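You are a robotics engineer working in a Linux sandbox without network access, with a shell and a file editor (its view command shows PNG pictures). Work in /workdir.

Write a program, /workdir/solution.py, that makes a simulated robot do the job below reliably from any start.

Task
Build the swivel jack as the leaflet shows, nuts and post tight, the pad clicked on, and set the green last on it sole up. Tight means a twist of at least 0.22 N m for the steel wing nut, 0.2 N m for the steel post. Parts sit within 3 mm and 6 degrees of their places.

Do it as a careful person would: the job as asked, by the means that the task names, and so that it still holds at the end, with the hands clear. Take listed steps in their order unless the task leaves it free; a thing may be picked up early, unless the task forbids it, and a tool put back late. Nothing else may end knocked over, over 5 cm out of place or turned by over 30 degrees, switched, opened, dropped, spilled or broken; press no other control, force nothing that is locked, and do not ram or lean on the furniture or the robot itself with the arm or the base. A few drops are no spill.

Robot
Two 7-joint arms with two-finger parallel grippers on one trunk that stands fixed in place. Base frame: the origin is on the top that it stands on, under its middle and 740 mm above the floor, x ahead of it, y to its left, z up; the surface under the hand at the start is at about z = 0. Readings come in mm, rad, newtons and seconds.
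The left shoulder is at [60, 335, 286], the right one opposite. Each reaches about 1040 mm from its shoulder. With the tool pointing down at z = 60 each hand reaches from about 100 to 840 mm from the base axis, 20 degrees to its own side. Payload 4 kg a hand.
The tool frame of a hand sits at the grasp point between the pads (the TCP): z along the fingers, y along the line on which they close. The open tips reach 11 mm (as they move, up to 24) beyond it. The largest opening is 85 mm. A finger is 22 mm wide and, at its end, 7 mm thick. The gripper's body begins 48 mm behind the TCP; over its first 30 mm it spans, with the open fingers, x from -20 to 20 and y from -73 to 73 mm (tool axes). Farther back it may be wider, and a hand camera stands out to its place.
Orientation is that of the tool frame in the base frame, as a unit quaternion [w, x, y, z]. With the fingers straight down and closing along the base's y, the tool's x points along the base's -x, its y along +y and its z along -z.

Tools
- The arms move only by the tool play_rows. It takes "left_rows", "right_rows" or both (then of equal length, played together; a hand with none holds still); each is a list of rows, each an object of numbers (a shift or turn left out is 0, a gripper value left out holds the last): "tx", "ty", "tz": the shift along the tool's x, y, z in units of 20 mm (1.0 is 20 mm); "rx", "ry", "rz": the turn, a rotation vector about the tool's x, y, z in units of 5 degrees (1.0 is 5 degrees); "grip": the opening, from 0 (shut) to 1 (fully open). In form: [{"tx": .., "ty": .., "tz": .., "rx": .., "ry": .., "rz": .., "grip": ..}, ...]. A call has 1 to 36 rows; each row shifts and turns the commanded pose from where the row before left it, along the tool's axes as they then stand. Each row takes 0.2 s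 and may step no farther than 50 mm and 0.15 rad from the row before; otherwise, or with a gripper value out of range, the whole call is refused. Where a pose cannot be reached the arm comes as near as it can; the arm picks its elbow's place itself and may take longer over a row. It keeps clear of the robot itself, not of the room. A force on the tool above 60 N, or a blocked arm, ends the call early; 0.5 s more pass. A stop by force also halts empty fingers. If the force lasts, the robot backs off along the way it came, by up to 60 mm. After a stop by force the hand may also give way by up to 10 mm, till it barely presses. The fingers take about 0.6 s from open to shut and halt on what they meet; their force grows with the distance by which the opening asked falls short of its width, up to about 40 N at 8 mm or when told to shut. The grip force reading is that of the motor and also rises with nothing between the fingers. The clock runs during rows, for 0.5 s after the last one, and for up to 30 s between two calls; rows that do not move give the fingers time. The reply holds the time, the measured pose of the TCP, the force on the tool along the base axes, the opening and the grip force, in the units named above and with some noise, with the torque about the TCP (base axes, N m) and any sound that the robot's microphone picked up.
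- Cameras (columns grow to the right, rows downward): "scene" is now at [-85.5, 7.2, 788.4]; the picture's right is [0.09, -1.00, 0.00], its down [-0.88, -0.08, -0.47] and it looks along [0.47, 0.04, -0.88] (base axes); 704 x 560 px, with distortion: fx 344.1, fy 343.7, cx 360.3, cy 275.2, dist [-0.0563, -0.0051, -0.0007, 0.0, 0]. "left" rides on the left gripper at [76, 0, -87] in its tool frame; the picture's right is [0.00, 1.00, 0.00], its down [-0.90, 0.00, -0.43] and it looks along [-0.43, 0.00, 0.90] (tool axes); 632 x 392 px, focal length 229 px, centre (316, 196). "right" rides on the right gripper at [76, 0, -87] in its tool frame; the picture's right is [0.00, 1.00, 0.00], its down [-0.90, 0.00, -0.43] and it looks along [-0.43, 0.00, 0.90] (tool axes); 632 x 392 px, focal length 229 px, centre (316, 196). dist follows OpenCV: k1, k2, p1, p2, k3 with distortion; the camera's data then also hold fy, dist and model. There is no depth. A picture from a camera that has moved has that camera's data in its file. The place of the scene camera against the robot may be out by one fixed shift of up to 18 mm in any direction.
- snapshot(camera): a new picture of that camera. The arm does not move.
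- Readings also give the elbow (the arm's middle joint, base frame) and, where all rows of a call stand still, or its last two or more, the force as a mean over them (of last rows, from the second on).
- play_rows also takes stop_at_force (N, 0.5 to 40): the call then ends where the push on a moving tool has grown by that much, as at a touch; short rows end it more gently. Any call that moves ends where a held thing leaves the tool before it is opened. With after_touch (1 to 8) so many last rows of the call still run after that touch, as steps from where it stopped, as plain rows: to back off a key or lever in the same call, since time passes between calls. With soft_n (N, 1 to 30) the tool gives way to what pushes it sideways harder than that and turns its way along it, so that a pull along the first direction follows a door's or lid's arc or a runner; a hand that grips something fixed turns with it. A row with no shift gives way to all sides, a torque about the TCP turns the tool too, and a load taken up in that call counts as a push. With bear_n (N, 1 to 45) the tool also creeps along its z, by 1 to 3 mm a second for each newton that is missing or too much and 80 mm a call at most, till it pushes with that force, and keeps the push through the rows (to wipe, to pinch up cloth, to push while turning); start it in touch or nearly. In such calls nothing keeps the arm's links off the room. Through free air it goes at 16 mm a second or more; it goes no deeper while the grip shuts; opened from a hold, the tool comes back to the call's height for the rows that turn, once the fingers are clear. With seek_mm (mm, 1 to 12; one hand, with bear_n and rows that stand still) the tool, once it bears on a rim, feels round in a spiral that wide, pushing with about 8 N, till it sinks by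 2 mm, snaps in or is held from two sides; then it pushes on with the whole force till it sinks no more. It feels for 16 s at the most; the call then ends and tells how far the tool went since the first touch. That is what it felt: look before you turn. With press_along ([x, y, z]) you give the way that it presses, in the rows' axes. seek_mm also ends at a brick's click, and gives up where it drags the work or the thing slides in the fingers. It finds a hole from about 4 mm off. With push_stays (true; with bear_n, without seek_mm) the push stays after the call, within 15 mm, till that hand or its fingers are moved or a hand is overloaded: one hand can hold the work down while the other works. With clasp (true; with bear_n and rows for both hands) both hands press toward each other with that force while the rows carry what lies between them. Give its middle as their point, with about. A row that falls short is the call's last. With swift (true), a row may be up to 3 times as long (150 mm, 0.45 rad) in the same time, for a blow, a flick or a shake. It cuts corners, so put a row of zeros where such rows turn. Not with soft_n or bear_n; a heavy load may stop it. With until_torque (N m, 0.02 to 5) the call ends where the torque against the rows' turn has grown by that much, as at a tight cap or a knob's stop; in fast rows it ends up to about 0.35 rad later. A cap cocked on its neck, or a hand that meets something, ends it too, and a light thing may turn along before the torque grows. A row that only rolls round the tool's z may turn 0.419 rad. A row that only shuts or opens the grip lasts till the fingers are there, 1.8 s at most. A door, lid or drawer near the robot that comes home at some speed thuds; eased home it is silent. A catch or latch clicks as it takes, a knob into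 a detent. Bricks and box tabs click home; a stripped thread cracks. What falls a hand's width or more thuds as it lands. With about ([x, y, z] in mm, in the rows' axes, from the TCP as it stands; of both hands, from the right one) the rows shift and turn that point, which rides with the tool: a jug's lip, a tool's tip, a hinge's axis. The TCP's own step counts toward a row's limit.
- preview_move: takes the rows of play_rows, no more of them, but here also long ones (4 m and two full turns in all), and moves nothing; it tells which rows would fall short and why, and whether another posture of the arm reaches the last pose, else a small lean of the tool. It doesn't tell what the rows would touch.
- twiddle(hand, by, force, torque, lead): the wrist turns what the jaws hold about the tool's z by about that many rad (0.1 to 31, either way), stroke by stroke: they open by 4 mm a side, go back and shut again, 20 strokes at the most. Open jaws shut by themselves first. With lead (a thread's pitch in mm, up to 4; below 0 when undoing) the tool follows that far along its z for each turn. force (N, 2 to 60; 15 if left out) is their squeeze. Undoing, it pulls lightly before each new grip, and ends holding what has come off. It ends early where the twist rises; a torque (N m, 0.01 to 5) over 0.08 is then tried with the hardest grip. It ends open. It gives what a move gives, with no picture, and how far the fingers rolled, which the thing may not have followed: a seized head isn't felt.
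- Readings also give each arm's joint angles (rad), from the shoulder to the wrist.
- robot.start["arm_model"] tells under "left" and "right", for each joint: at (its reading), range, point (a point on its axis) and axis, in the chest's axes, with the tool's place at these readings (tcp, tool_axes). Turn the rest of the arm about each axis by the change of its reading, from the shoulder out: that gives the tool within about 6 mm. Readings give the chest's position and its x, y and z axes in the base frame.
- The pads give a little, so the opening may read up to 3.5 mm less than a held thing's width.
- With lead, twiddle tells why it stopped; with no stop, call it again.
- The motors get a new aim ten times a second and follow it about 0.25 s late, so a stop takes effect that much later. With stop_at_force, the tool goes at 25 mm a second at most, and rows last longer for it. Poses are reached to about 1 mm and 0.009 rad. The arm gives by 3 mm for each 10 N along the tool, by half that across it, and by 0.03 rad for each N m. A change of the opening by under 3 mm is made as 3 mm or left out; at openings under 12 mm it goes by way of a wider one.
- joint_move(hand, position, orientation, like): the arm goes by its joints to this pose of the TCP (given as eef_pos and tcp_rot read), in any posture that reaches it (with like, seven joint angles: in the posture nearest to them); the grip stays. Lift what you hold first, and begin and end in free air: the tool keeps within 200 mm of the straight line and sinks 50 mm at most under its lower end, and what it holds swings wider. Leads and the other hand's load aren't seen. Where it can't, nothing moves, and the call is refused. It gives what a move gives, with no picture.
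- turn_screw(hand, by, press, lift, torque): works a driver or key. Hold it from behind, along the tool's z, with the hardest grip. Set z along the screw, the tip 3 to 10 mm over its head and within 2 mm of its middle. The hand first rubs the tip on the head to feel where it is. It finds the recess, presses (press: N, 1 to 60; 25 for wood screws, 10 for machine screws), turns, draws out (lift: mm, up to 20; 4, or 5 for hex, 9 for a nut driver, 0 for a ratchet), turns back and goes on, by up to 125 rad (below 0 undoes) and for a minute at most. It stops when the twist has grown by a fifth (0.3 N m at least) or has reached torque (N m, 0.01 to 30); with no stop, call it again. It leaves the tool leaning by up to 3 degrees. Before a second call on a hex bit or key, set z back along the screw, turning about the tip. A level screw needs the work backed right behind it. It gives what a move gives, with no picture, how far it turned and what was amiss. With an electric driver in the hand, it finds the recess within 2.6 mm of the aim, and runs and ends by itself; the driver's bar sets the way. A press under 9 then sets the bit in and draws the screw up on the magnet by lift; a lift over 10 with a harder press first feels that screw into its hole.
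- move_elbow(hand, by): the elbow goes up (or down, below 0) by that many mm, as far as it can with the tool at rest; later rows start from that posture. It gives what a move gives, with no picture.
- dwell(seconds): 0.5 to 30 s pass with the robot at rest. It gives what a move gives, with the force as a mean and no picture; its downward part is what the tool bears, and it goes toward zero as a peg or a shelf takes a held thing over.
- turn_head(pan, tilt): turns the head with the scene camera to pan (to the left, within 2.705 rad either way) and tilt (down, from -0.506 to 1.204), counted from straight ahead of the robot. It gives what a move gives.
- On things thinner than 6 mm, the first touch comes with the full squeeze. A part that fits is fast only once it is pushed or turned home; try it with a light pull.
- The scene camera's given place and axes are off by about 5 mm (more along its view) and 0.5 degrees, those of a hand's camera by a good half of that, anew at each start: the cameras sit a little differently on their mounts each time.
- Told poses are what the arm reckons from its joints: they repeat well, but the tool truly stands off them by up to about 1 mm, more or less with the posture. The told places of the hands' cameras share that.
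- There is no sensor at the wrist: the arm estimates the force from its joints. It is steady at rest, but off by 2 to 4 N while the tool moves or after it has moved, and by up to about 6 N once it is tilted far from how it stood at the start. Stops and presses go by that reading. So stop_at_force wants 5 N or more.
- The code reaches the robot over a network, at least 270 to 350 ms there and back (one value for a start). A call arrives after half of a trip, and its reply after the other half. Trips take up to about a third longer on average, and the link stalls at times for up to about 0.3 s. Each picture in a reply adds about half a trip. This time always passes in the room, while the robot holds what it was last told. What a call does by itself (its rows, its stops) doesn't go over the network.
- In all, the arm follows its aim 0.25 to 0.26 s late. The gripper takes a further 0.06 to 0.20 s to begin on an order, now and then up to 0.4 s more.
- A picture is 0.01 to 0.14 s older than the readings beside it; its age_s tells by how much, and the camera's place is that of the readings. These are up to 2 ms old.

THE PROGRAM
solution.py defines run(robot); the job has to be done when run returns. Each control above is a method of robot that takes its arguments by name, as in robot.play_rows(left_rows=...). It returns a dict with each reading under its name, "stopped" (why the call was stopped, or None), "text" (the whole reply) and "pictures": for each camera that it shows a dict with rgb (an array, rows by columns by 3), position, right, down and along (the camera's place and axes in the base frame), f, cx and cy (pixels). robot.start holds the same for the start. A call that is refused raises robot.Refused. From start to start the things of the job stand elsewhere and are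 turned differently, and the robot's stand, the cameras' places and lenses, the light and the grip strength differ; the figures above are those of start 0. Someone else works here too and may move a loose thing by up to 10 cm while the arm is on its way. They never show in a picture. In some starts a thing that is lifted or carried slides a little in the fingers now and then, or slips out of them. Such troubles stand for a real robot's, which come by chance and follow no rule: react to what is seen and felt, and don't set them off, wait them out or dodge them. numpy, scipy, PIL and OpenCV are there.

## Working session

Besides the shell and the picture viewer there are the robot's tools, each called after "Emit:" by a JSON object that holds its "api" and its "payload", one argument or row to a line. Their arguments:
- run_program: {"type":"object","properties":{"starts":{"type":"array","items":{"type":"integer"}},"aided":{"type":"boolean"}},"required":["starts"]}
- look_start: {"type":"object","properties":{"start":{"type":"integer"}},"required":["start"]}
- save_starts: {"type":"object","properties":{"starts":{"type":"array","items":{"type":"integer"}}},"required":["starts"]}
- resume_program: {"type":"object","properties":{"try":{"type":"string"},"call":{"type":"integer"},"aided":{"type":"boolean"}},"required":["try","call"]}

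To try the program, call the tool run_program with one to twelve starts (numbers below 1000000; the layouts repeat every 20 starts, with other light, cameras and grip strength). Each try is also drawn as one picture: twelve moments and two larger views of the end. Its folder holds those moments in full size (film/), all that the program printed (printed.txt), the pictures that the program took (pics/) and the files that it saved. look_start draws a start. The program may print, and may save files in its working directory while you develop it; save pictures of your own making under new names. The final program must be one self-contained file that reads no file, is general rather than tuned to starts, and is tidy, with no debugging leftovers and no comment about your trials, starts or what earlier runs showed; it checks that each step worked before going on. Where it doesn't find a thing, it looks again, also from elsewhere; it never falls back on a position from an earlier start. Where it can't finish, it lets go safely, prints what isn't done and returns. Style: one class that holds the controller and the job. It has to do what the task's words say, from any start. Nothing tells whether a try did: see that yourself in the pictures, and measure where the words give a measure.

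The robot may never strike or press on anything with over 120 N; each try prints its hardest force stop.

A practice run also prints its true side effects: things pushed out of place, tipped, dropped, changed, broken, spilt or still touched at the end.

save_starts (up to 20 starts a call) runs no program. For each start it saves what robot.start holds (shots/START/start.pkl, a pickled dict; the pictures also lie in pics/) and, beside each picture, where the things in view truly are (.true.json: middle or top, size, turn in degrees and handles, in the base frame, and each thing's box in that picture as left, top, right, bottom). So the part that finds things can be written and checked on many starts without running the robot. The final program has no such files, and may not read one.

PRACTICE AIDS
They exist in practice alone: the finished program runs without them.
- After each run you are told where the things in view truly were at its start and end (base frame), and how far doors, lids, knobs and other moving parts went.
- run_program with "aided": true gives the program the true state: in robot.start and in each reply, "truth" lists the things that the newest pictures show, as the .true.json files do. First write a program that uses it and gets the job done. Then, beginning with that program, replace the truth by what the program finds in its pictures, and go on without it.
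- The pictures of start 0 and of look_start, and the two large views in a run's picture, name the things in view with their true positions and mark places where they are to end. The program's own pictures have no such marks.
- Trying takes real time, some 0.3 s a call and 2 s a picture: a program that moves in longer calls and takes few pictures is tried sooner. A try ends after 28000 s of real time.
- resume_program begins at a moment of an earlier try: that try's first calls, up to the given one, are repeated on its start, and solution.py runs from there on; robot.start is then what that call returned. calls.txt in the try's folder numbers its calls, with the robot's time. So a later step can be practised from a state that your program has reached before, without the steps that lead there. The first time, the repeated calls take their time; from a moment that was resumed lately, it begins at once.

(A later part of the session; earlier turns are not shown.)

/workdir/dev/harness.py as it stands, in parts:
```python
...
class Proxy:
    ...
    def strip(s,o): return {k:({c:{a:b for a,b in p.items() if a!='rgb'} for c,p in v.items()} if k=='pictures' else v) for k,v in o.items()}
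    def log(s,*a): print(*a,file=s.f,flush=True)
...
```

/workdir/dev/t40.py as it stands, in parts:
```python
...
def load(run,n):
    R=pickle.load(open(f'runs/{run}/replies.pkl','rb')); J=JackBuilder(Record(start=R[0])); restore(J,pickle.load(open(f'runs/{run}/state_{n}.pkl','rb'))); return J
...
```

```bash
cd /workdir; cat src/h_job.py; sed -n 1,130p src/b_kit.py
```

```text
    def survey(self):
        """Finds the bed, calibrates both hand cameras on it and notes where the parts lie."""
        T = self.find_bed(self.view_of("scene", self.robot.start["pictures"]["scene"]))
        for hand, y in product(HANDS, (100, 300, -100)):
            if T is None:
                self.make_way(hand)
                view = self.look_at(hand, (300, y, 20), distance=380)
                T = self.find_bed(view) if view else None
        if T is None:
            raise RuntimeError("the bed plate was not found")
        self.set_out(T)
        views = []
        for hand, side, nearest in (("right", 1, -130), ("left", -1, -30)):
            self.make_way(hand)
            lookouts = [(260 * side, 150, 180, 300), (260 * side, nearest, 180, 300), (20 * side, 0, 180 + 85 * side, 250),
                        (0, 20 - 70 * side, 180, 280), (0, 0, 180 - 85 * side, 250)]
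            seen = [self.look_at(hand, apply(T, (x, y, 0)), [yaw, yaw - 25, yaw + 25], distance)
                    for x, y, yaw, distance in lookouts]
            seen = [view for view in seen if view]
            if len(seen) < 3:
                raise RuntimeError(f"the {hand} hand does not get over the bed plate")
            starts = [T] + [place for place in map(self.find_bed, seen[-3:]) if place is not None]
            starts.append(part_way(starts[-1], starts[min(1, len(starts) - 1)], 0.5))
            T = max((calibrate(BED, start, seen) for start in starts), key=lambda fitted: fitted.support).T
            self.mount[hand] = calibrate(BED, T, seen).mount
            if edge_support(BED, T, seen) < 0.25:
                raise RuntimeError(f"the {hand} camera does not see the bed plate clearly")
            self.set_out(T)
            views += seen
        self.spot(self.missing(), views)

    def loose(self, name, near=None):
        """A loose part of that name; it is searched for from more and more places if none is known."""
        spots = [apply(self.bed.T, (x, y, 0)) for x in (300, 100, -120, -330, 480, -500) for y in (170, 20, -140)]
        if near is not None:
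            spots = 2 * [np.r_[near[:2], 15]] + sorted(spots, key=lambda spot: np.linalg.norm(spot - near))
        views = []
        for number, spot in enumerate([None, *spots]):
            if spot is not None:
                hand = "left" if spot[1] > 150 else "right"
                self.make_way(hand)
                view = self.look_at(hand, spot, list(180 + (-1) ** number * np.array([40, 0, 80, -40])), 250)
                views = (views + [view] * (view is not None))[-3:]
                self.spot(self.missing(), views)
            found = [thing for thing in self.things if thing.name == name and not thing.built]
            if found:
                return max(found, key=lambda thing: thing.score)
        raise RuntimeError(f"the {name} was not found")

    def knows(self, thing):
        return any(thing is other for other in self.things)

    def forget(self, thing):
        self.things = [other for other in self.things if other is not thing]

    def confirm(self, thing, view):
        """Measures a loose thing again with a new view. False if it is no longer there."""
        shape, others, views = thing.shape, self.obstacles(thing), [view, *thing.views[:2]]
        T = fit(shape, thing.T, [view], (3, 3, 0.5, 1, 1, 5), (6, 4, 3, 2), others)
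        score, T = self.measure(shape, T, views, others)
        if score < 0.3:
            score, T = self.measure(shape, T, views, others, True)
        fresh = self.likeness(shape, T, [view], others)
        if fresh < 0.35 and shape.radius < 40:  # it may have rolled since the earlier views
            pixel = project(view, apply(T, shape.solids[0].corners.mean(0)))[0]
            for start in self.guesses(shape, view, evidence_of(view, shape.colour, others), pixel):
                rival, place = self.measure(shape, start, [view], others)
                if rival > max(1.35 * fresh, shape.least):
                    score, fresh, T, views = rival, rival / 1.35, place, [view]
        if fresh < 0.7 * shape.least and edge_support(shape, T, [view], others) < 0.27:
            return False
        thing.T, thing.score, thing.views = T, max(score, 0.01), views
        return True

    def review(self, view, target):
        """Checks the loose things around the target in a new view, and finds again those that have moved.

        A bystander that is neither confirmed nor found elsewhere stays an obstacle, with a score of 0.
        """
        around = [thing for thing in self.things if not thing.built and thing.hand is None and thing is not target
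                  and gap(thing.T, target.T)[0] < 110 + thing.shape.radius
                  and unhidden(view, apply(thing.T, thing.shape.skin[::7]), self.obstacles(thing)).mean() > 0.8]
        doubted = [thing for thing in (*around, target) if not self.confirm(thing, view)]
        for thing in doubted:
            self.forget(thing)
        self.spot(self.missing(), [view])
        for thing in doubted:
            if thing is not target and thing.name in self.missing():
                thing.score = 0.0
                self.things.append(thing)

    # ------------------------------------------------------------ choosing a grip

    def aliases(self, thing):
        """The poses that describe the thing for a grip: a round one with its x downhill, a lying nut unrolled."""
        shape, poses = thing.shape, [thing.T]
        if shape.reversible:
            poses.append(thing.T @ pose(2 * shape.middle * UP, UPSIDE_DOWN))
            poses = [T for T in poses if T[2, 2] > -0.3]
        if not shape.period:
            return [T @ spin(heading(-T[2, :3]) if tilt_of(T) > 1 else -heading(T[:3, 0])) for T in poses]
        if thing.name == "wing nut" and tilt_of(thing.T) > 60:
            return [T @ spin(heading(T[2, :3]) - 90) for T in poses]
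        return poses

    def grips(self, thing, place):
        """Ways to hold the thing clear of its floor and its seat, as (cost, its pose, the tool in its frame, width)."""
        shape, seat = thing.shape, place.seats()[0]
        under = apply(seat, shape.corners)[:, 2].min() + 2.0 - place.drop
        for T, hold in product(self.aliases(thing), shape.holds):
            line, later, tip = T @ hold.frame, seat @ hold.frame, finger_tip(hold.width)
            lying = tilt_of(line) > 60
            tips = box((-11, 11), np.outer((-1, 1), (hold.width / 2, hold.width / 2 + 15)).ravel(), (tip,))
            for yaw, lean, offset in product(range(0, 360, hold.step), LEANS, (0, 5, -5)):
                grip = pointing_down(yaw, lean) @ pose((offset, 0, (15 if lying else hold.depth) - tip))
                slant, seat_slant = slant_of(line @ grip), slant_of(later @ grip)
                if slant > (hold.slant if lying else 57) or seat_slant > place.slant or offset and (lying or not lean):
                    continue
                if lying:  # the fingers' lowest corner goes under the middle of the line
                    corner = apply(grip, tips[apply(line @ grip, tips)[:, 2].argmin()])
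                    grip = shifted(grip, -corner[2] * min(1, slant / 30) * UP)
                for where, floor in ((later, under), (line, None)):
                    points = apply(where @ grip, tips)
                    floor = self.floor_under(points, 1) + 1 if floor is None else floor
                    way = unit(where[2, :3] - where[2, :3] @ grip[:3, 1] * grip[:3, 1])
                    grip = shifted(grip, way * max(0, *floor - points[:, 2]) / max(0.3, where[2, :3] @ way))
                along = apply(inverse(grip), np.outer(np.linspace(-0.5, 0.5, 21), hold.length * UP))
                held = ((np.abs(along[:, 0]) < 10) & (along[:, 2] < tip)).mean() * hold.length
                if held > 2.2:
                    cost = (seat_slant / 30) ** 2 + (slant / 40) ** 2 + 5 / held + abs(offset) / 25
                    cost += 6 * abs((line @ grip)[2, 1]) * lying + 2 * (hold is not shape.holds[0])
                    yield cost, T, hold.frame @ grip, hold.width

    def shun(self, hand, T):
        self.shunned.append((hand, T))

    def wariness(self, hand, T):
        """A cost for poses like those at which this hand has failed before, or with the wrist where it was then."""
        return sum(1.2 * (np.array(gap(T, failed)) < (25, 20)).all() + 0.7 * (np.linalg.norm(wrist_of(T) - wrist_of(failed)) < 40)
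                   for other, failed in self.shunned if other == hand)

    def fits_at(self, hand, T, opening, others, rises=(0, 12, 30, 55)):
        """Whether the open hand comes down to T without touching anything."""
        return all(clearance(hand_shape(opening), shifted(T, rise * UP), others, 3) > 0.6 for rise in rises)

    def landing(self, hand, thing, place, grip, width, start):
        """The best of the place's seats for this grip, as (cost, the thing's pose there), or None."""
        options, others = [], self.obstacles(thing)
        for seat, yaw in product(place.seats(), range(0, 360, place.keyed or 15)):
            seat = pose(seat[:3, 3], (spin(yaw) @ seat)[:3, :3])
            T = shifted(seat @ grip, place.drop * UP)
            cost = strain_at(hand, T, shifted(T, (place.entry + 40) * UP), *rolled(T, place.sweep, 120))
            cost += abs(winding(hand, T) - place.sweep / 2) / 30 if place.sweep else overwound(hand, T)
            options.append((cost + abs(unwound(hand, start, T)) / 200 + self.wariness(hand, T), seat, T))
        for cost, seat, T in sorted(options, key=lambda option: option[0]):
            if cost < 5 and self.fits_at(hand, T, width + 7, others) and clearance(
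                    thing.shape, shifted(seat, (place.entry + 2) * UP), others, 3) > -1 and all(
                    clearance(hand_shape(width), shifted(S, 30 * UP), self.fixtures[:1], 30) > 18
                    for S in (T, *rolled(T, place.sweep, 45))):
                return cost, seat
        return None

    def plans(self, thing, place):
        """Grips with which one hand can both take the thing and put it in its place, the best first."""
        options, others, landings, ready = [], self.obstacles(thing), {}, []
        for (cost, T, grip, width), hand in product(self.grips(thing, place), HANDS):
            at = T @ grip
            cost += abs(unwound(hand, self.tool(hand), at)) / 200 + gap(self.tool(hand), at)[0] / 500
            options.append((cost + overwound(hand, at), hand, T, grip, width))
        for cost, hand, T, grip, width in sorted(options, key=lambda option: option[0]):
            while ready and ready[0].cost < cost + 0.3:
                yield ready.pop(0)
            at = T @ grip
            cost += strain_at(hand, at, shifted(at, 60 * UP)) + self.wariness(hand, at)
            key = hand, *grip[2].round(2), round(heading(grip[:3, 1])) * bool(place.keyed)
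            if cost == np.inf or landings.get(key, True) is None:
                continue
            spare = next((spare for spare in (18, 11, 6) if self.fits_at(
                hand, at, min(width + spare, FULLY_OPEN), [*others, (thing.shape, T)])), None)
            if spare is not None and self.fits_at(hand, at, width + 2, others, (0.5,)):
                landings[key] = self.landing(hand, thing, place, grip, width, at)
                if landings[key] is not None:
                    ready.append(Record(cost=cost + landings[key][0] + (18 - spare) / 10, hand=hand, at=at, grip=grip,
                                        width=width, opening=width + spare, seat=landings[key][1]))
                    ready.sort(key=lambda plan: plan.cost)
        yield from ready

    # ------------------------------------------------------------ picking up and putting in

    def hover(self, hand, T, least):
        """T raised by at least that much, and until the hand is well clear of everything."""
        poses = [shifted(T, rise * UP) for rise in least + np.arange(0, 121, 10)]
        return max(poses, key=lambda T: min(12, round(self.room(hand, T, 13) / 2) * 2))

    def rehearsed(self, plan, place):
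        """Whether the arm, as it now stands, can go on to the grip and from there to the seat."""
        goal = plan.seat @ plan.grip
        over = shifted(goal, (place.entry + 40) * UP)
        return self.in_reach(plan.hand, [self.aimed[plan.hand], plan.at, *course(
            plan.hand, self.aimed[plan.hand], over, over[2, 3], pace=(90, 30)), goal, *rolled(goal, place.sweep, 60)])

    def approach(self, thing, place):
        """Brings a hand over the thing and measures it from there. Returns the plan, or None if there is none."""
        from_above = False
        for _ in range(8):
            plan = next(self.plans(thing, place), None)
            if plan is None:
                return None
            hand, view = plan.hand, None
            self.make_way(hand)
            if slant_of(plan.at) > 25 and not from_above:
                yaw = yaw_between(pointing_down(0), upright(plan.at))
                view = self.look_at(hand, apply(thing.T, thing.shape.middle), [yaw, yaw + 40, yaw - 40], 190, (0, -15))
            elif self.travel(hand, self.hover(hand, plan.at, 65), [plan.at], FULLY_OPEN):
                view = self.look(hand)
            else:
                self.shun(hand, plan.at)
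            from_above = True
            if view is not None:
                self.review(view, thing)
                if not self.knows(thing):
                    return None
                plan = next((plan for plan in islice(self.plans(thing, place), 6) if plan.hand == hand and (
                    gap(plan.at, self.tool(hand))[1] < 13 and np.hypot(*(plan.at - self.tool(hand))[:2, 3]) < 15)), None)
                if plan and self.rehearsed(plan, place):
                    plan.pinpointed = place.fine and slant_of(plan.at) < 15
                    if plan.pinpointed:
                        T, share = self.pinpoint(hand, thing.shape, thing.T, view, lambda: self.obstacles(thing))
                        plan.at = shifted(plan.at, (T - thing.T)[:3, 3] - share)
                    return plan
                if plan:
                    self.shun(hand, plan.seat @ plan.grip)
        return None

# ---------------------------------------------------------------- the kit

WOOD, GREY, TEAL, GREEN, GOLD, RED = range(6)
UPRIGHT, LYING, UPSIDE_DOWN = (0, 0, 0), (0, 90, 0), (0, 180, 0)
SPINDLE, STUD, INDEX, ROD = -70, 53, 18, 70
BOARD_TOP, BED_LEVEL, STUD_TOP, SPINDLE_TOP = 12, 14, 33.2, 57
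LEAD, TIGHT = 1.3, 0.28


def across(low, high, width, x=0, yaw=None, depth=None, slant=57):
    """A hold on an upright line of a part: from any side, or with the jaws closing along y turned by yaw."""
    return Record(frame=pose((x, 0, (low + high) / 2), (0, 0, yaw or 0)), length=high - low, width=width,
                  step=15 if yaw is None else 180, depth=depth or min(15, (high - low) / 2 + 6), slant=slant)


def end_to_end(radius, height):
    """A hold on both ends of a round part that lies with its x downward."""
    frame = pose((0, 0, height / 2), (0, -90, 0)) @ spin(90)
    return Record(frame=frame, length=1.4 * radius, width=height, step=180, depth=radius + 3, slant=57)


def kind(shape, holds=(), rests=(UPRIGHT,), period=0, reversible=False, least=0.16):
    """A sort of part, with the ways in which it can be held and in which it rests on a flat floor.

    The part looks the same again after `period` degrees about its z; 0 means that it is round.
    A reversible part is the same either way up. `least` is the likeness at which it counts as seen.
    """
    shape.holds, shape.rests, shape.period, shape.reversible = holds, rests, period, reversible
    shape.colour, shape.least = shape.solids[0].colour, least
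    return shape


def tube(colour, outer, inner, height):
    shape = model([(colour, turned((outer, 0), (outer, height)))], [(0, 0, inner, 0, height)])
    long = height > 2 * outer
    return kind(shape, [across(0, height, 2 * outer)] + long * [end_to_end(outer, height)],
                (UPRIGHT,) + long * (LYING,), reversible=True)


def last_shape():
    """The last on its sole with the toe along x: level slices of the heel, upright ones of the forefoot."""
    def rounded_end(z, end, length, wide):
        a = np.radians(np.arange(-90, 91, 15))
        return np.c_[end + length * (1 - np.cos(a)), wide * np.sin(a), np.full(len(a), z)]

    def neck(z):
        return [rounded_end(z, -100, 32, 21.2), rounded_end(z, -7.3, -42, 21.2)]

    def forefoot(x, middle, wide, low, high):
        side = (0.94, 0), (1, 0.25), (0.96, 0.55), (0.83, 0.8), (0.59, 0.97)
        return [(x, middle + sign * wide * y, low + (high - low) * z) for y, z in side for sign in (-1, 1)]

    heel = [rounded_end(*row) for row in ((0, -107.2, 31, 28.1), (9, -110.7, 32, 29.8), (24, -112, 31, 28.7),
                                          (42, -109.8, 33.5, 27), (65, -104.6, 36.5, 24.7), (65, 7.3, -42, 24.2))]
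    front = [forefoot(*row) for row in (
        (-45, 0, 28.9, 0, 58), (-20, 0, 30.3, 0, 71), (0, 0, 33.7, 0, 58), (14, 0, 36.5, 0, 51), (30, 0, 39.1, 0, 45),
        (48, 0.6, 39.7, 0, 41.5), (64, 1.2, 38.5, 0.8, 36), (80, 2, 34, 2, 32.3), (95, 3, 25.8, 4.5, 29.8),
        (105, 3.6, 15.9, 6.8, 27.7), (111, 4, 4.2, 8.4, 23))]
    pieces = heel + neck(87) + front[:1], neck(84) + neck(LAST_HEIGHT), front[:3], front[2:5], front[4:]
    return model([(GREEN, np.vstack(piece)) for piece in pieces], [(LAST_HOLE, 0, 5.4, None, LAST_HEIGHT)], step=3)


LAST_HOLE, LAST_HEIGHT, WAIST = -64.7, 109, 66
WING = [(7, 2.4), (11.3, 2.4), (18, 10.4), (19, 17.5), (16.4, 20.7), (11.5, 20.5), (7, 11.7)]
ON_HUB, ON_WINGS = (90, 0, 0), ((89.1, -14.9, 14.9), (89.1, 14.9, -14.9))
BED = kind(model(
    [(GREY, slab(250, 140, 10, 2))]
    + [(GREY, turned((4, 10), (4, STUD_TOP - 2), (3, STUD_TOP), x=SPINDLE, y=y)) for y in (-STUD, STUD)]
    + [(GREY, turned((3, 10), (3, 19.5), (1.7, 21.5), x=INDEX, y=y)) for y in (-38, 38)],
    marks=[([(45, -64.6), (115.6, -64.6), (115.6, -50.1), (45, -50.1)], 10)], step=3), period=360)
THREAD_TIP = model([(GREY, turned((4, -7), (4, -2), (3, 0)))], marks=[(disc(3)[::2], 0)], step=1)
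KINDS = {
    "last": kind(last_shape(), [across(86, 109, 45.5, -48, 0)], period=360, least=0.08),
    "swivel arm": kind(model(
        [(TEAL, prism([disc(20), disc(15, 140)], 0, 14)), (GREY, turned((5, 14), (5, 100), (3.5, 102), x=140))],
        [(0, 0, 8.4, 0, 14), (88, 0, 4.2, 0, 14)]), [across(0, 14, 35.5, 64, 0)], period=360),
    "spindle foot": kind(model(
        [(TEAL, prism([disc(15, 0, -STUD), box((-26, 26), (-11, 11), (0,))[:, :2], disc(15, 0, STUD)], 0, 10)),
         (TEAL, turned((20, 10), (20, 18))), (GREY, turned((8, 18), (8, 46.5), (6.5, 48))),
         (GREY, turned((4, 48), (4, SPINDLE_TOP - 2), (3, SPINDLE_TOP)))],
        [(0, y, 4.5, 0, 10) for y in (-STUD, STUD)]), [across(0, 10, 52, 0, 90)], period=180),
    "saddle": kind(model(
        [(TEAL, turned((12.5, 0), (12.5, 12))), (TEAL, turned((18, 12), (18, 16))),
         (TEAL, turned((5.75, 16), (5.75, 22)))], [(0, 0, 5.5, 0, None)]), [across(11, 17, 36, depth=12)]),
    "pad": kind(model([(RED, turned((18, 0), (18, 12)))], [(0, 0, 5.5, 0, None)]), [across(0, 12, 36)]),
    "index pin": kind(model(
        [(RED, turned((6.75, 38), (9, 44), (9, 50), (7, 52))), (RED, turned((8, 30), (8, 33), (6.75, 38))),
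         (GREY, turned((3, 0), (4, 1.5), (4, 30)))]),
        [across(42, 52, 18), end_to_end(6, 52)], (LYING, UPRIGHT), least=0.1),
    "bearing ring": tube(GOLD, 20, 8.4, 8),
    "spacer": tube(GOLD, 12.5, 5.5, 10),
    "brass pin": kind(model([(GOLD, turned((4.2, 0), (5, 1), (5, 41), (4.2, 42)))]),
                      [across(22, 42, 10), end_to_end(5, 42)], (UPRIGHT, LYING), reversible=True),
    "index block": kind(model(
        [(GREY, slab(24, 100, 26, 3))],
        [(0, y, 3.2 if abs(y) > 20 else 4.25, 0, 26) for y in (-38, -19, 0, 19, 38)]),
        [across(2, 26, 24, 0, 90)], period=180, reversible=True),
    "collar": tube(GREY, 16, 8.5, 8),
    "sleeve": tube(GREY, 11, 5.5, 58),
    "post": kind(model([(GREY, turned((12.7, 0), (12.7, 28)))], [(0, 0, 5.25, None, 28), (0, 0, 3.8, 0, None)]),
                 [across(6, 28, 25.4), end_to_end(12.7, 28)], (UPRIGHT, LYING)),
    "wing nut": kind(model(
        [(GREY, turned((8.2, 0), (8.2, 9.8)))]
        + [(GREY, [(sign * x, y, z) for x, z in WING for y in (-1.8, 1.8)]) for sign in (-1, 1)],
        [(0, 0, 4.1, 0, 9.8)], step=1.5),
        [across(14, 21, 38, 0, 90, depth=12, slant=14)], (*ON_WINGS, ON_HUB, UPRIGHT), period=180, least=0.2),
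    "washer": tube(GREY, 11, 4.3, 4),
}
PAIRS, PLATES = ("spacer", "wing nut", "washer"), ("bed", "spindle foot", "index block", "swivel arm")

# What surrounds the bed, from the board's top under its middle. Parts can rest on the first three.
BOARD = model([(WOOD, box((-419, 419), (-82.5, 226), (-12, 0)))], step=50)
RACK = model([(WOOD, box((-380, -364), (-46, 45), (0, 8)))], step=50)
HOLDER = model([(WOOD, box((168, 268), (169, 205), (0, 18)))], step=50)
LEAFLET = model([(GREY, [(x, y, z) for x in (-225, 225) for y, z in ((234, -12), (379, 240), (420, 240), (420, -12))]),
                 (GREY, box((-900, 900), (420, 500), (-12, 900)))], step=500)
FLANNEL = model([(RED, box((434, 700), (-100, 110), (-12, 28)))], step=500)
TRUNK = model([(GREY, turned((58, 0), (58, 136), sides=12)), (GREY, box((-66, 85), (-32, 43), (64, 136))),
               (GREY, turned((53, 136), (53, 800), sides=12))]
              + [(GREY, turned((52, 0), (52, 340), x=60, y=y, sides=12)) for y in (-335, 335)], step=500)
```

```bash
cd /workdir; cat dev/harness.py | head -120; cat dev/dw.py | head -80; cat dev/lq.sh; ls runs/019_start31 | head; grep -c . runs/019_start31/log.txt
```

```text
# ---- dev harness
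import pickle, time, traceback, sys
np.set_printoptions(suppress=True, precision=1, linewidth=220)
def rv(T): return np.r_[T[:3,3],np.degrees(Rotation.from_matrix(T[:3,:3]).as_rotvec())]
class Proxy:
    def __init__(s, robot, base=0):
        s.r=robot; s.pics=0; s.h='left'; s.start=robot.start; s.Refused=robot.Refused; s.n=base; s.rec=[s.strip(robot.start)]; s.f=open('log.txt','w'); s.t=robot.start.get('time_s',0); s.cpu=time.process_time()
    def strip(s,o): return {k:({c:{a:b for a,b in p.items() if a!='rgb'} for c,p in v.items()} if k=='pictures' else v) for k,v in o.items()}
    def log(s,*a): print(*a,file=s.f,flush=True)
    def __getattr__(s,name):
        def f(**kw):
            cpu=time.process_time()-s.cpu
            try: o=getattr(s.r,name)(**kw)
            except s.Refused as e: s.n+=1; s.log('REFUSED',name,e); s.rec.append(str(e)); raise
            s.rec.append(s.strip(o)); s.cpu=time.process_time()
            s.n+=1; s.rec[-1]['kw']=kw; s.rec[-1]['name']=name
            h=s.h=kw.get('hand') or ('left' if 'left_rows' in kw else 'right' if 'right_rows' in kw else s.h); opt={k:(len(v) if k.endswith('rows') else v) for k,v in kw.items() if k not in('position','orientation','like','press_along')}
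            if h+'_eef_pos' in o:
                s.t=o['time_s']; extra=[l for l in o['text'].split('\n') if not l.startswith(('left_','right_','left joints','right joints','time_s','chest','head','truth'))]
                s.log(f"#{s.n} t{s.t:.0f} c{cpu:.0f} {name if name!='play_rows' else ''} {' '.join(f'{k}={v}' for k,v in opt.items())} p{o[h+'_eef_pos']} F{o[h+'_wrist_force']} M{o[h+'_moment']} w{o[h+'_gripper_width']} g{o[h+'_grasp_force']} q{np.round(o[h+'_joint angles'],1).tolist()}",' '.join(extra).replace("the force on the tool changed by as much as was asked; the commanded pose now lies on the row's line, as far along as the tool got","FORCE")[:330])
            elif name=='snapshot': s.pics+=1; s.log(f'#{s.n} c{cpu:.0f} pic{s.pics}')
            elif 'every row is in' not in o['text']: s.log(f"#{s.n} c{cpu:.1f} {name} {opt}", o['text'][:200].replace('\n',' ') if name!='snapshot' and 'every row is in' not in o['text'] else '')
            return o
        return f
def state_of(J):
    def th(t): return {k:v for k,v in vars(t).items() if k not in('shape','views')}
    return dict(mount=J.mount,wood=J.wood,home=J.fixtures[-1][1],things=[th(t) for t in J.things])
def restore(J,st):
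    J.mount,J.wood=st['mount'],st['wood']; J.set_out(shifted(st['home'],2*UP)); J.things=[Record(**t,shape=KINDS.get(t['name'],BED),views=[]) for t in st['things']]; J.bed=J.things[0]
    if J.bed.T[2,3]<13:
        J.move_bed(shifted(J.bed.T,2*UP)); J.mount={k:m@pose((0,0,-2*(k in HANDS))) for k,m in J.mount.items()}
    for t in J.things:
        t.score=getattr(t,'score',1.0)
        if t.hand: J.held[t.hand]=t
def brief(x):
    if isinstance(x,np.ndarray) and x.shape==(4,4): return str(rv(x))
    if isinstance(x,Record):
        if hasattr(x,'name') and hasattr(x,'T'): return f"<{x.name} {rv(x.T)} s{getattr(x,'score',0):.2f}>"
        if hasattr(x,'grip'): return f"<plan {x.hand} c{x.cost:.1f} at{rv(x.at)[:3]} lean{tilt_of(x.grip@pose(turn=(0,180,0))):.0f} slant{tilt_of(x.at@pose(turn=(0,180,0))):.0f} open{x.opening}>"
        return '.'
    if isinstance(x,(float,np.floating)): return f'{x:.2f}'
    if isinstance(x,(list,tuple)): return '['+' '.join(map(brief,x[:4]))+']'
    return str(x)[:40]
def instrument(J,P):
    def wrap(name):
        g=getattr(J,name)
        def f(*a,**k):
            before={id(t):(t.T,getattr(t,'in_hand',None)) for t in J.things}; bed=J.bed.T if J.bed else None
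            ob=getattr(a[1],'on_bed',None) if name=='refit' else None
            if name=='regard': t=J.held[a[0]]; o,os_=t.in_hand,t.seems
            washeld=name=='put_down' and J.held[a[0]]
            r=g(*a,**k); extra=''
            if name=='regard':
                sup,S=J.seeming(a[0],t.seems,a[1],(3,2,2)); mid=t.shape.middle
                P.log(f"    regard {t.name} {'SLID' if t.in_hand is not o else 'still'} {apply(S,mid)-apply(os_,mid)} turn {(os_[:3,:3]@turn_between(os_,S))[1]:.1f} sup {sup:.2f}"); return r
            if name=='note_held':
                t=a[1]; P.log(f"    held {t.name} w{t.width} in_hand {apply(t.in_hand,t.shape.middle)} seems {apply(t.seems,t.shape.middle)-apply(t.in_hand,t.shape.middle)} turn {(t.in_hand[:3,:3]@turn_between(t.in_hand,t.seems))[1]:.1f}"); return r
            if name in('untwist','unroll') and not r: return r
            if name=='put_down' and not washeld: return r
            if name=='refit_bed': P.log(f"    refit_bed {(J.bed.T-bed)[:3,3]} yaw{yaw_between(bed,J.bed.T):.2f} sup{edge_support(BED,J.bed.T,[a[0]],J.obstacles(J.bed)+J.carried()):.2f} {r}"); return r
            if name=='pinpoint': P.log(f"    pinpoint moved {(r[0]-a[2])[:3,3]} share(tool) {J.tool(a[0])[:3,:3].T@r[1]} sup{edge_support(a[1],r[0],[a[3]],a[4]()):.2f}"); return r
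            if name=='lower': P.log(f"    lower h={J.height_over(a[0],a[1]):.1f} of {a[2]} off(tool) {(J.tool(a[0])[:3,:3].T@(J.tool(a[0])-a[1])[:3,3])[:2]}"); return r
            if name=='refit':
                if a[1] is not J.bed: P.log(f"    refit {a[1].name} {(a[1].T-J.bed.T@ob)[:3,3]} sup{edge_support(a[1].shape,a[1].T,[a[0]],J.in_front_of(a[1])):.2f}")
                return r
            if name=='sight_last':
                t=J.held[a[0]]; T=J.tool(a[0])@t.in_hand; tr=[x for x in J.reading.get('truth',[]) if x['name']=='green last']
                P.log(f"    sight_last {r} moved hole {apply(t.in_hand,(LAST_HOLE,0,109))-apply(before[id(t)][1],(LAST_HOLE,0,109))} turn {turn_between(before[id(t)][1],t.in_hand)} centre {apply(T,t.shape.middle)} yaw {heading(T[:3,0]):.1f} tilt {tilt_of(T):.1f} pin {a[1].on.T[:3,3]}",[(x['centre'],x['yaw'],x['tilt']) for x in tr]); return r
            if name=='confirm': extra=f"by {a[0].T[:3,3]-before[id(a[0])][0][:3,3]}"
            if name=='spot': extra=' '.join(brief(t) for t in J.things if id(t) not in before)
            if name!='spot' or extra: P.log('   ',name,' '.join(map(brief,a)) if name not in('refit','spot') else '','->',brief(r),extra)
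            if name in STEPS: pickle.dump(state_of(J),open(f'state_{P.n}.pkl','wb')); P.log('=====',name,brief(a[0]) if a else '',f'done at call {P.n} t {P.t}')
            return r
        setattr(J,name,f)
    for name in TRACED+STEPS:
        if hasattr(J,name): wrap(name)
LAYOUTS={0: [444, 119, 295], 1: [482, 251, 311], 2: [369, 75, 325], 3: [442, 125, 253], 4: [433, 156, 294], 5: [407, 214, 299], 6: [364, 96, 340], 7: [438, 142, 349], 8: [413, 201, 346], 9: [458, -46, 360], 10: [470, 274, 328], 11: [468, 276, 257], 12: [411, 207, 313], 13: [422, 182, 284], 14: [404, 221, 332], 15: [449, 98, 317], 16: [460, -15, 361], 17: [456, 296, 343], 18: [443, 123, 280], 19: [435, 150, 355]}
def layout(P): return min(LAYOUTS,key=lambda n:np.abs(np.array(LAYOUTS[n])-P.start['left_eef_pos']).sum())
STEPS=['survey','fit_part','set_last']
TRACED=['spot','confirm','approach','take','regard','refit','lower','slide_in','seated','untwist','hand_over','screw_on','click_on','start_in','lock_arm','shift','level_wings','unroll','note_held','put_down','set_down','holds_fast','tighten','shun','refit_bed','pinpoint','twist','find_bed_again','perch','rescue','sight_last','ease_on']
def run(robot):
    P=Proxy(robot,RESUME[0] if RESUME else 0); J=JackBuilder(P); instrument(J,P)
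    try:
        if RESUME: restore(J,pickle.loads(RESUME[1]))
        script(J,P)
    except Exception:
        P.log(traceback.format_exc()); print(traceback.format_exc()[-300:])
    finally:
        pickle.dump(state_of(J),open(f'state_{P.n}.pkl','wb')); pickle.dump(P.rec,open('replies.pkl','wb')); P.log('end',P.n,'cpu',time.process_time())
import sys,glob,json,pickle,time;sys.path.append('/workdir/dev')
import os; os.chdir('/workdir')
_s=''.join(open(_f).read() for _f in sorted(glob.glob('/workdir/src/[a-k]_*.py'))); open('/tmp/all.py','w').write(_s); exec(compile(_s,'/tmp/all.py','exec'))
import cam
np.set_printoptions(suppress=True,precision=2,linewidth=200)
def mkview(p):
    c=cam.load(p); R=np.column_stack([c['right'],c['down'],c['along']]); R=Rotation.from_matrix(R).as_matrix()
    v=Record(name=p,rgb=c['rgb'],T=pose(c['position'],R),f=c['f'],centre=np.array([c['cx']-.5,c['cy']-.5])); v.told=v.T.copy()
    v.tones=cv2.GaussianBlur(np.sqrt(c['rgb'].astype('f4')/255),(0,0),.6)
    free=np.ones(c['rgb'].shape[:2],np.uint8)
    cv2.fillPoly(free,[np.array([[0,392],[0,380],[85,302],[150,285],[212,225],[250,225],[250,270],[228,310],[228,345],[405,345],[405,310],[385,270],[385,225],[430,225],[490,285],[550,300],[632,370],[632,392]])],0)
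    v.free=free>0
    return v
def views(run,cam_): return [mkview(f[:-4]) for f in sorted(glob.glob(f'runs/{run}/pics/*_{cam_}.png'))]
def asc(v): return dict(position=v.T[:3,3],right=v.T[:3,0],down=v.T[:3,1],along=v.T[:3,2],f=v.f,cx=v.centre[0]+.5,cy=v.centre[1]+.5,rgb=v.rgb)
def overlay(v,items,size=300,others=(),pad=1.25,text=None):
    shape,T=items[0]; px,_=project(v,apply(T,shape.corners)); c=(px.min(0)+px.max(0))/2; S=size/(min(700,np.ptp(px,axis=0).max()*pad)+6)
    M=np.array([[S,0,size/2-S*c[0]],[0,S,size/2-S*c[1]]]); im=cv2.warpAffine(v.rgb[:,:,::-1],M,(size,size),flags=cv2.INTER_CUBIC)
    for shape,T in items:
        for p in project(v,apply(T,shape.points[visible_edges(shape,T,v,others)]))[0]:
            q=(p*S+M[:,2]); cv2.circle(im,tuple((q*16).astype(int)),12,(255,0,255),-1,cv2.LINE_AA,4)
    cv2.putText(im,text or getattr(v,'name','').split('/')[-1],(2,10),0,.35,(0,255,255),1)
    return im
def sheet(ims,cols,out='view/a.png'):
    h=max(i.shape[0] for i in ims); w=max(i.shape[1] for i in ims); M=np.zeros((-(-len(ims)//cols)*h,cols*w,3),'u1')
    for k,i in enumerate(ims): M[k//cols*h:k//cols*h+i.shape[0],k%cols*w:k%cols*w+i.shape[1]]=i
    cv2.imwrite(out,M)
def rv(T): return np.r_[T[:3,3],np.degrees(Rotation.from_matrix(T[:3,:3]).as_rotvec())]
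def truth(n):
    T={}
    for f in glob.glob(f'shots/{n%20}/pics/*.true.json'):
        for x in json.load(open(f))['things']: T[(x['name'],tuple(x['centre']))]=x
    return list(T.values())
def truebed(n):
    p=[t for t in truth(n) if t['name']=='brass last pin'][0]['centre']; return pose((p[0]-186.9,p[1]+189.9,14),(0,0,-90))
def near(V,P,n,dmax=300):
    out=[(np.linalg.norm(v.T[:3,3]-P),i) for i,v in enumerate(V) if unhidden(v,P+box((-12,12),(-12,12),(0,)),()).all()]
    return [V[i] for d,i in sorted(out)[:n] if d<dmax]
exec(open('/workdir/dev/harness.py').read())
NAMES={'spindle foot':'spindle foot','steel washer':'washer','index block':'index block','brass bearing ring':'bearing ring','swivel arm':'swivel arm','black collar':'collar','brass last pin':'brass pin','red index pin':'index pin','long toe sleeve':'sleeve','yellow spacer':'spacer','toe saddle':'saddle','green last':'last','steel wing nut':'wing nut','steel post':'post','rubber toe pad':'pad'}
def rdir(run): return glob.glob(f'/workdir/runs/{run}*')[0] if '_start' not in run else '/workdir/runs/'+run
def replay(run,call=None):
    """controller in the saved state at or before `call`, and all views of the run by call number"""
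    d=rdir(run); R=pickle.load(open(d+'/replies.pkl','rb')); J=JackBuilder(Record(start=R[0]))
    ns=sorted(int(f.split('_')[-1][:-4]) for f in glob.glob(d+'/state_*.pkl')); base=ns[-1]-len(R)+1
    n=ns[0] if call is None else max([k for k in ns if k<=call] or ns[:1]); restore(J,pickle.load(open(f'{d}/state_{n}.pkl','rb')))
    snaps=[i for i,r in enumerate(R) if isinstance(r,dict) and i and r.get('name','snapshot' if r.get('pictures') else '')=='snapshot']
    files=sorted(glob.glob(d+'/pics/*.png'))[-len(snaps):] if snaps else []; V={}
    for i,r in enumerate(R):
        if isinstance(r,dict) and 'left_eef_pos' in r: J.reading=r
        if i in snaps:
            f=files[snaps.index(i)]; h=f.split('_')[-1][:-4]; c=dict(r['pictures'][h]); c['rgb']=cam.load(f[:-4])['rgb']; v=J.view_of(h,c); v.rgb=c['rgb']; v.name=f'#{i+base} {h}'; v.hand=h; v.tool=J.tool(h) if h in HANDS else None; v.reading=J.reading; V[i+base]=v
    return J,V
def compare(J,n):
    out=[]
    for t in truth(n):
        if t['name'] not in NAMES: continue
        c=[(np.linalg.norm(apply(x.T,x.shape.middle)-t['centre']),x) for x in J.things if x.name==NAMES[t['name']]]
        if not c: out.append(f"{t['name']} MISSING {t['centre']}"); continue
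        d,x=min(c,key=lambda a:a[0]); tl=tilt_of(x.T)
        if d>2.5 or abs(tl-t['tilt'])>5 or x.score<.25: out.append(f"{x.name} d{d:.1f} tilt {tl:.0f}/{t['tilt']} s{x.score:.2f}")
    return out
#!/bin/bash
# lq.sh run from to [width] : compact log
awk -v a=$2 -v b=$3 '/^#[0-9]+ /{n=substr($1,2)+0} n>=a && n<=b' /workdir/runs/$1/log.txt | grep -vE "^    confirm.*True|pic[0-9]+$|approach.*None|^    fit_part" | sed -E 's/ (l|r)(eft|ight)_rows=/ \1/; s/ q\[[^]]*\]//; s/, /,/g; s/  +/ /g; s/ g[0-9.]+//; s/ c0//; s/ M\[[^,]*,[^,]*,([^]]*)\]/ Mz\1/; s/stopped in row ([0-9]+) \([a-z]* hand\):/r\1/; s/; the commanded pose.*//; s/stop_at_force/sf/; s/until_torque/ut/; s/the torque grew by the amount asked/TORQUE/; s/\[ /[/g; s/take <.*> ->/take ->/; s/ -?0\. -?0\. / /g' | cut -c1-${4:-170}
calls.txt
film
film.png
log.txt
pics
printed.txt
replies.pkl
solution.py
state_108.pkl
state_273.pkl
388
```

```bash
cd /workdir; cat > dev/nutlog.py <<'E'
import sys,pickle,re,glob,numpy as np
for d in sorted(sum([glob.glob('/workdir/runs/'+a+'*') for a in sys.argv[1:]],[])):
    R=pickle.load(open(d+'/replies.pkl','rb')); L=open(d+'/log.txt').read().split('\n'); n=0; cur=None; print('==',d.split('/')[-1])
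    def tr(n,p,fwd=True):
        for k in (range(n,min(n+25,len(R))) if fwd else range(n,0,-1)):
            r=R[k]
            if isinstance(r,dict) and r.get('pictures') and r.get('truth'):
                c=[t for t in r['truth'] if 'wing nut' in t['name'] and np.linalg.norm(np.array(t['centre'][:2])-p[:2])<45]
                if c:
                    t=min(c,key=lambda t:np.linalg.norm(np.array(t['centre'])-p)); return f"z{t['centre'][2]:.0f} t{t['tilt']:.0f} y{t['yaw']:.0f}"
        return '?'
    for l in L:
        m=re.match(r'#(\d+)',l)
        if m:
            n=int(m[1]); w=re.search(r' p(\[[^]]*\]).* w([\d.]+)',l)
            if w: P=np.array(eval(w[1]))
        if 'approach <wing nut' in l and '<plan' in l:
            if cur: print(cur)
            p=np.array(list(map(float,re.search(r'at\[([^]]*)\]',l)[1].split())))
            cur=f"#{n} {re.search('plan (.)',l)[1]} {re.search(r'lean.*open..',l)[0]} z{p[2]:.1f} [{tr(n,p,False)}]"; isn=True
        elif 'approach <' in l and '<plan' in l: isn=False
        if cur and isn:
            if 'held wing nut' in l: cur+=f" held {re.search(r' w[0-9.]+',l)[0]} turn{l.split('turn')[1]} [{tr(n,p)}]"
            if 'take <wing' in l and 'False' in l: cur+=' TAKEFAIL'
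            if 'set_down' in l: cur+=f" set z{P[2]:.1f} -> [{tr(n,P)}]"
            if 'screw_on' in l: cur+=' screw '+l.split('->')[-1].strip()
            if 'put_down' in l: cur+=' putdown'
            if l.startswith('    shift'): cur+=' SHIFT'
    if cur: print(cur)
E
python3 dev/nutlog.py 017_start2[0-4] 019_start3[0-3]
```

```text
== 017_start20
#130 r lean90 slant0 open56 z34.7 [z20 t90 y176] TAKEFAIL
#138 r lean90 slant0 open49 z34.7 [z20 t90 y-126] held  w36.6 turn -0.6 [z20 t90 y-126] set z37.8 -> [z23 t0 y-140]
#165 r lean0 slant0 open56 z40.2 [z23 t0 y-140] held  w37.7 turn -0.0 [z23 t0 y-140] screw True
#255 l lean114 slant4 open56 z35.4 [z19 t121 y28] held  w38.1 turn -1.5 [z19 t120 y28] set z39.2 -> [z20 t90 y45]
#269 l lean90 slant0 open56 z34.7 [z20 t90 y45] held  w36.6 turn -4.2 [z20 t90 y44] set z36.7 -> [z23 t0 y12]
#292 l lean0 slant0 open56 z40.2 [z23 t0 y12] held  w37.7 turn 0.4 [z23 t0 y12] screw True
== 017_start21
#112 l lean90 slant0 open56 z34.9 [z20 t90 y-1] held  w36.8 turn 0.5 [z20 t90 y-1] set z39.2 -> [z23 t0 y19]
#144 r lean0 slant0 open56 z40.4 [z23 t0 y19] held  w38.0 turn -0.9 [z23 t0 y19] screw True
#222 r lean90 slant0 open56 z34.9 [z20 t90 y27] TAKEFAIL
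#236 r lean114 slant6 open56 z36.0 [z19 t121 y-135] held  w38.0 turn 0.2 [z19 t119 y-134] set z40.4 -> [z20 t90 y-135]
#251 r lean90 slant0 open56 z34.9 [z20 t90 y-135] TAKEFAIL
#290 l lean0 slant0 open56 z40.4 [z23 t0 y79] held  w38.0 turn 0.5 [z23 t0 y79] screw True
== 017_start22
#123 l lean90 slant0 open56 z34.8 [z20 t90 y73] held  w37.0 turn -0.3 [z20 t90 y73] set z37.6 -> [z23 t0 y138]
#137 l lean90 slant0 open56 z34.8 [z20 t90 y56] held  w37.0 turn 0.4 [z20 t90 y56] set z37.9 -> [z23 t0 y108]
#160 l lean0 slant0 open56 z40.3 [z23 t0 y108] held  w37.6 turn -1.6 [z23 t0 y108] screw True
#245 l lean0 slant0 open56 z40.3 [z23 t0 y138] held  w38.0 turn 0.6 [z23 t0 y138] screw True
== 017_start23
#125 l lean90 slant0 open56 z34.9 [z20 t90 y98] held  w36.8 turn -0.6 [z20 t90 y97] set z38.9 -> [z23 t0 y71]
#148 l lean0 slant0 open56 z40.4 [z23 t0 y71] held  w37.6 turn -0.4 [z23 t0 y71] screw True
#222 l lean90 slant0 open56 z34.9 [z20 t90 y16] TAKEFAIL
#238 r lean114 slant3 open56 z35.5 [z19 t113 y-32] TAKEFAIL
#265 r lean0 slant0 open56 z34.9 [z11 t0 y111] held  w38.1 turn -1.4 [z11 t0 y111] screw False held  w37.6 turn 10.2 [?] screw False
== 017_start24
#144 l lean90 slant0 open56 z34.8 [z20 t90 y-39] held  w36.8 turn -0.9 [z20 t90 y-39] set z38.3 -> [z23 t0 y141]
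#159 l lean90 slant0 open56 z34.8 [z20 t90 y166] held  w36.8 turn 1.1 [z20 t90 y165] set z37.8 -> [z23 t0 y99]
#181 r lean0 slant0 open56 z40.3 [z23 t0 y141] held  w37.8 turn -0.9 [z23 t0 y141] screw True
#263 r lean0 slant0 open56 z40.4 [z23 t0 y99] held  w37.8 turn -1.6 [z23 t0 y99] screw True
== 019_start30
#158 r lean102 slant12 open56 z25.6 [z9 t90 y-108] held  w36.8 turn 1.5 [z8 t90 y-110] set z39.3 -> [z20 t90 y-92]
#174 r lean78 slant12 open56 z37.4 [z20 t90 y-92] held  w37.9 turn -13.5 [z19 t119 y-93] set z36.6 -> [z19 t121 y-117]
#197 r lean114 slant8 open56 z36.9 [z19 t121 y-117] held  w37.9 turn -1.6 [z19 t120 y-117] set z41.5 -> [z20 t90 y-135]
#211 r lean78 slant12 open56 z37.4 [z20 t90 y-135] held  w37.9 turn -9.2 [z19 t120 y-135] set z36.8 -> [z19 t121 y-130]
#233 r lean114 slant7 open56 z36.9 [z19 t121 y-130] held  w37.9 turn -2.2 [z19 t120 y-130] set z39.4 -> [z20 t90 y-135]
#247 r lean78 slant12 open56 z37.4 [z20 t90 y-135] held  w37.9 turn -9.6 [z19 t120 y-136] set z36.1 -> [z19 t121 y-122]
#269 r lean114 slant9 open56 z37.0 [z19 t121 y-122] held  w37.9 turn -1.0 [z19 t120 y-122] set z41.0 -> [z20 t90 y-135]
#283 r lean78 slant12 open56 z37.4 [z20 t90 y-135] TAKEFAIL held  w16.0 turn -0.7 [z20 t90 y13] putdown SHIFT
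#312 r lean78 slant12 open56 z37.4 [z20 t90 y13] TAKEFAIL
== 019_start31
#111 l lean78 slant12 open56 z37.7 [z20 t90 y2] TAKEFAIL
#121 l lean78 slant12 open56 z37.7 [z20 t90 y135] held  w38.0 turn -9.3 [z19 t120 y136] set z36.1 -> [z19 t121 y15]
#154 r lean114 slant10 open56 z37.4 [z19 t121 y-22] held  w38.0 turn 4.9 [z19 t120 y-22] set z41.4 -> [z20 t90 y-43]
#175 l lean78 slant12 open56 z37.7 [z20 t90 y-43] held  w38.0 turn -8.8 [z19 t120 y-43] set z36.3 -> [z19 t121 y121] held  w18.8 turn 5.6 [?] putdown SHIFT
#218 l lean114 slant6 open56 z36.9 [z19 t121 y121] held  w38.0 turn 0.2 [z19 t119 y121] set z40.9 -> [z20 t90 y136]
#232 l lean78 slant12 open56 z37.7 [z20 t90 y136] held  w38.0 turn -12.2 [z19 t120 y136] set z36.3 -> [z19 t121 y120]
#259 r lean114 slant9 open56 z37.3 [z19 t121 y120] held  w38.0 turn -3.3 [z19 t120 y120] set z41.4 -> [?]
== 019_start32
#121 l lean78 slant12 open56 z25.6 [z9 t90 y125] held  w38.1 turn 0.0 [z9 t90 y124] set z38.6 -> [z23 t0 y115]
#143 l lean0 slant0 open56 z40.4 [z23 t0 y115] held  w37.5 turn -1.5 [z23 t0 y115] screw True
#217 l lean78 slant12 open56 z37.7 [z20 t90 y-172] held  w38.1 turn -2.6 [z19 t119 y-172] set z36.1 -> [z19 t121 y121]
#239 l lean114 slant9 open56 z37.4 [z19 t121 y121] held  w38.1 turn 4.3 [z19 t119 y121] set z41.4 -> [z19 t121 y133]
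#253 l lean78 slant12 open56 z37.7 [z19 t121 y133] held  w38.1 turn -8.8 [z19 t119 y134] set z38.2 -> [z19 t121 y120]
#275 l lean114 slant9 open56 z37.4 [z19 t121 y120] held  w38.1 turn 0.9 [z19 t120 y121] set z41.5 -> [z20 t90 y136]
#289 l lean78 slant12 open56 z37.7 [z20 t90 y136] TAKEFAIL held  w19.2 turn -2.2 [z19 t121 y155] putdown SHIFT
#336 l lean114 slant8 open56 z37.3 [z19 t121 y155] held  w38.1 turn 1.2 [z19 t120 y155] set z39.8 -> [z20 t90 y135]
#350 l lean78 slant12 open56 z37.7 [z20 t90 y135] TAKEFAIL
#372 r lean0 slant0 open56 z40.4 [z23 t0 y109] held  w38.1 turn -1.4 [z23 t0 y109] screw True
== 019_start33
#126 l lean78 slant12 open56 z37.6 [z20 t90 y-98] TAKEFAIL
#137 l lean78 slant12 open56 z25.6 [z9 t90 y-99] held  w37.9 turn -0.8 [z9 t90 y-100] set z37.7 -> [z23 t0 y-2]
#163 l lean0 slant0 open56 z40.3 [z23 t0 y-2] held  w37.9 turn -1.1 [z23 t0 y-2] screw True held  w15.6 turn 1.5 [z20 t90 y-90] putdown SHIFT
#283 r lean78 slant12 open56 z37.6 [z20 t90 y-90] held  w37.9 turn -9.4 [z19 t119 y-88] set z35.5 -> [z19 t121 y-45]
#311 l lean114 slant9 open56 z37.3 [z19 t121 y-45] held  w37.9 turn -2.1 [z19 t120 y-45] set z41.1 -> [z19 t121 y-45]
#325 l lean78 slant12 open56 z37.6 [z19 t121 y-45] held  w37.9 turn -7.5 [z19 t120 y-45] set z39.7 -> [z19 t121 y-4]
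#347 l lean114 slant9 open56 z37.2 [z19 t121 y-4] held  w37.9 turn 2.8 [z19 t120 y-4] set z41.4 -> [z20 t90 y1]
#361 l lean78 slant12 open56 z37.6 [z20 t90 y1] TAKEFAIL held  w18.8 turn 2.1 [?] putdown SHIFT
#399 r lean114 slant7 open56 z36.9 [z19 t121 y32] held  w37.9 turn 0.6 [z19 t120 y33] set z41.3 -> [z20 t90 y45]
#414 r lean78 slant12 open56 z37.6 [z20 t90 y45] TAKEFAIL
#430 r lean114 slant9 open56 z37.3 [z19 t121 y71] held  w37.9 turn 3.8 [z19 t120 y71] set z40.2 -> [?]
```

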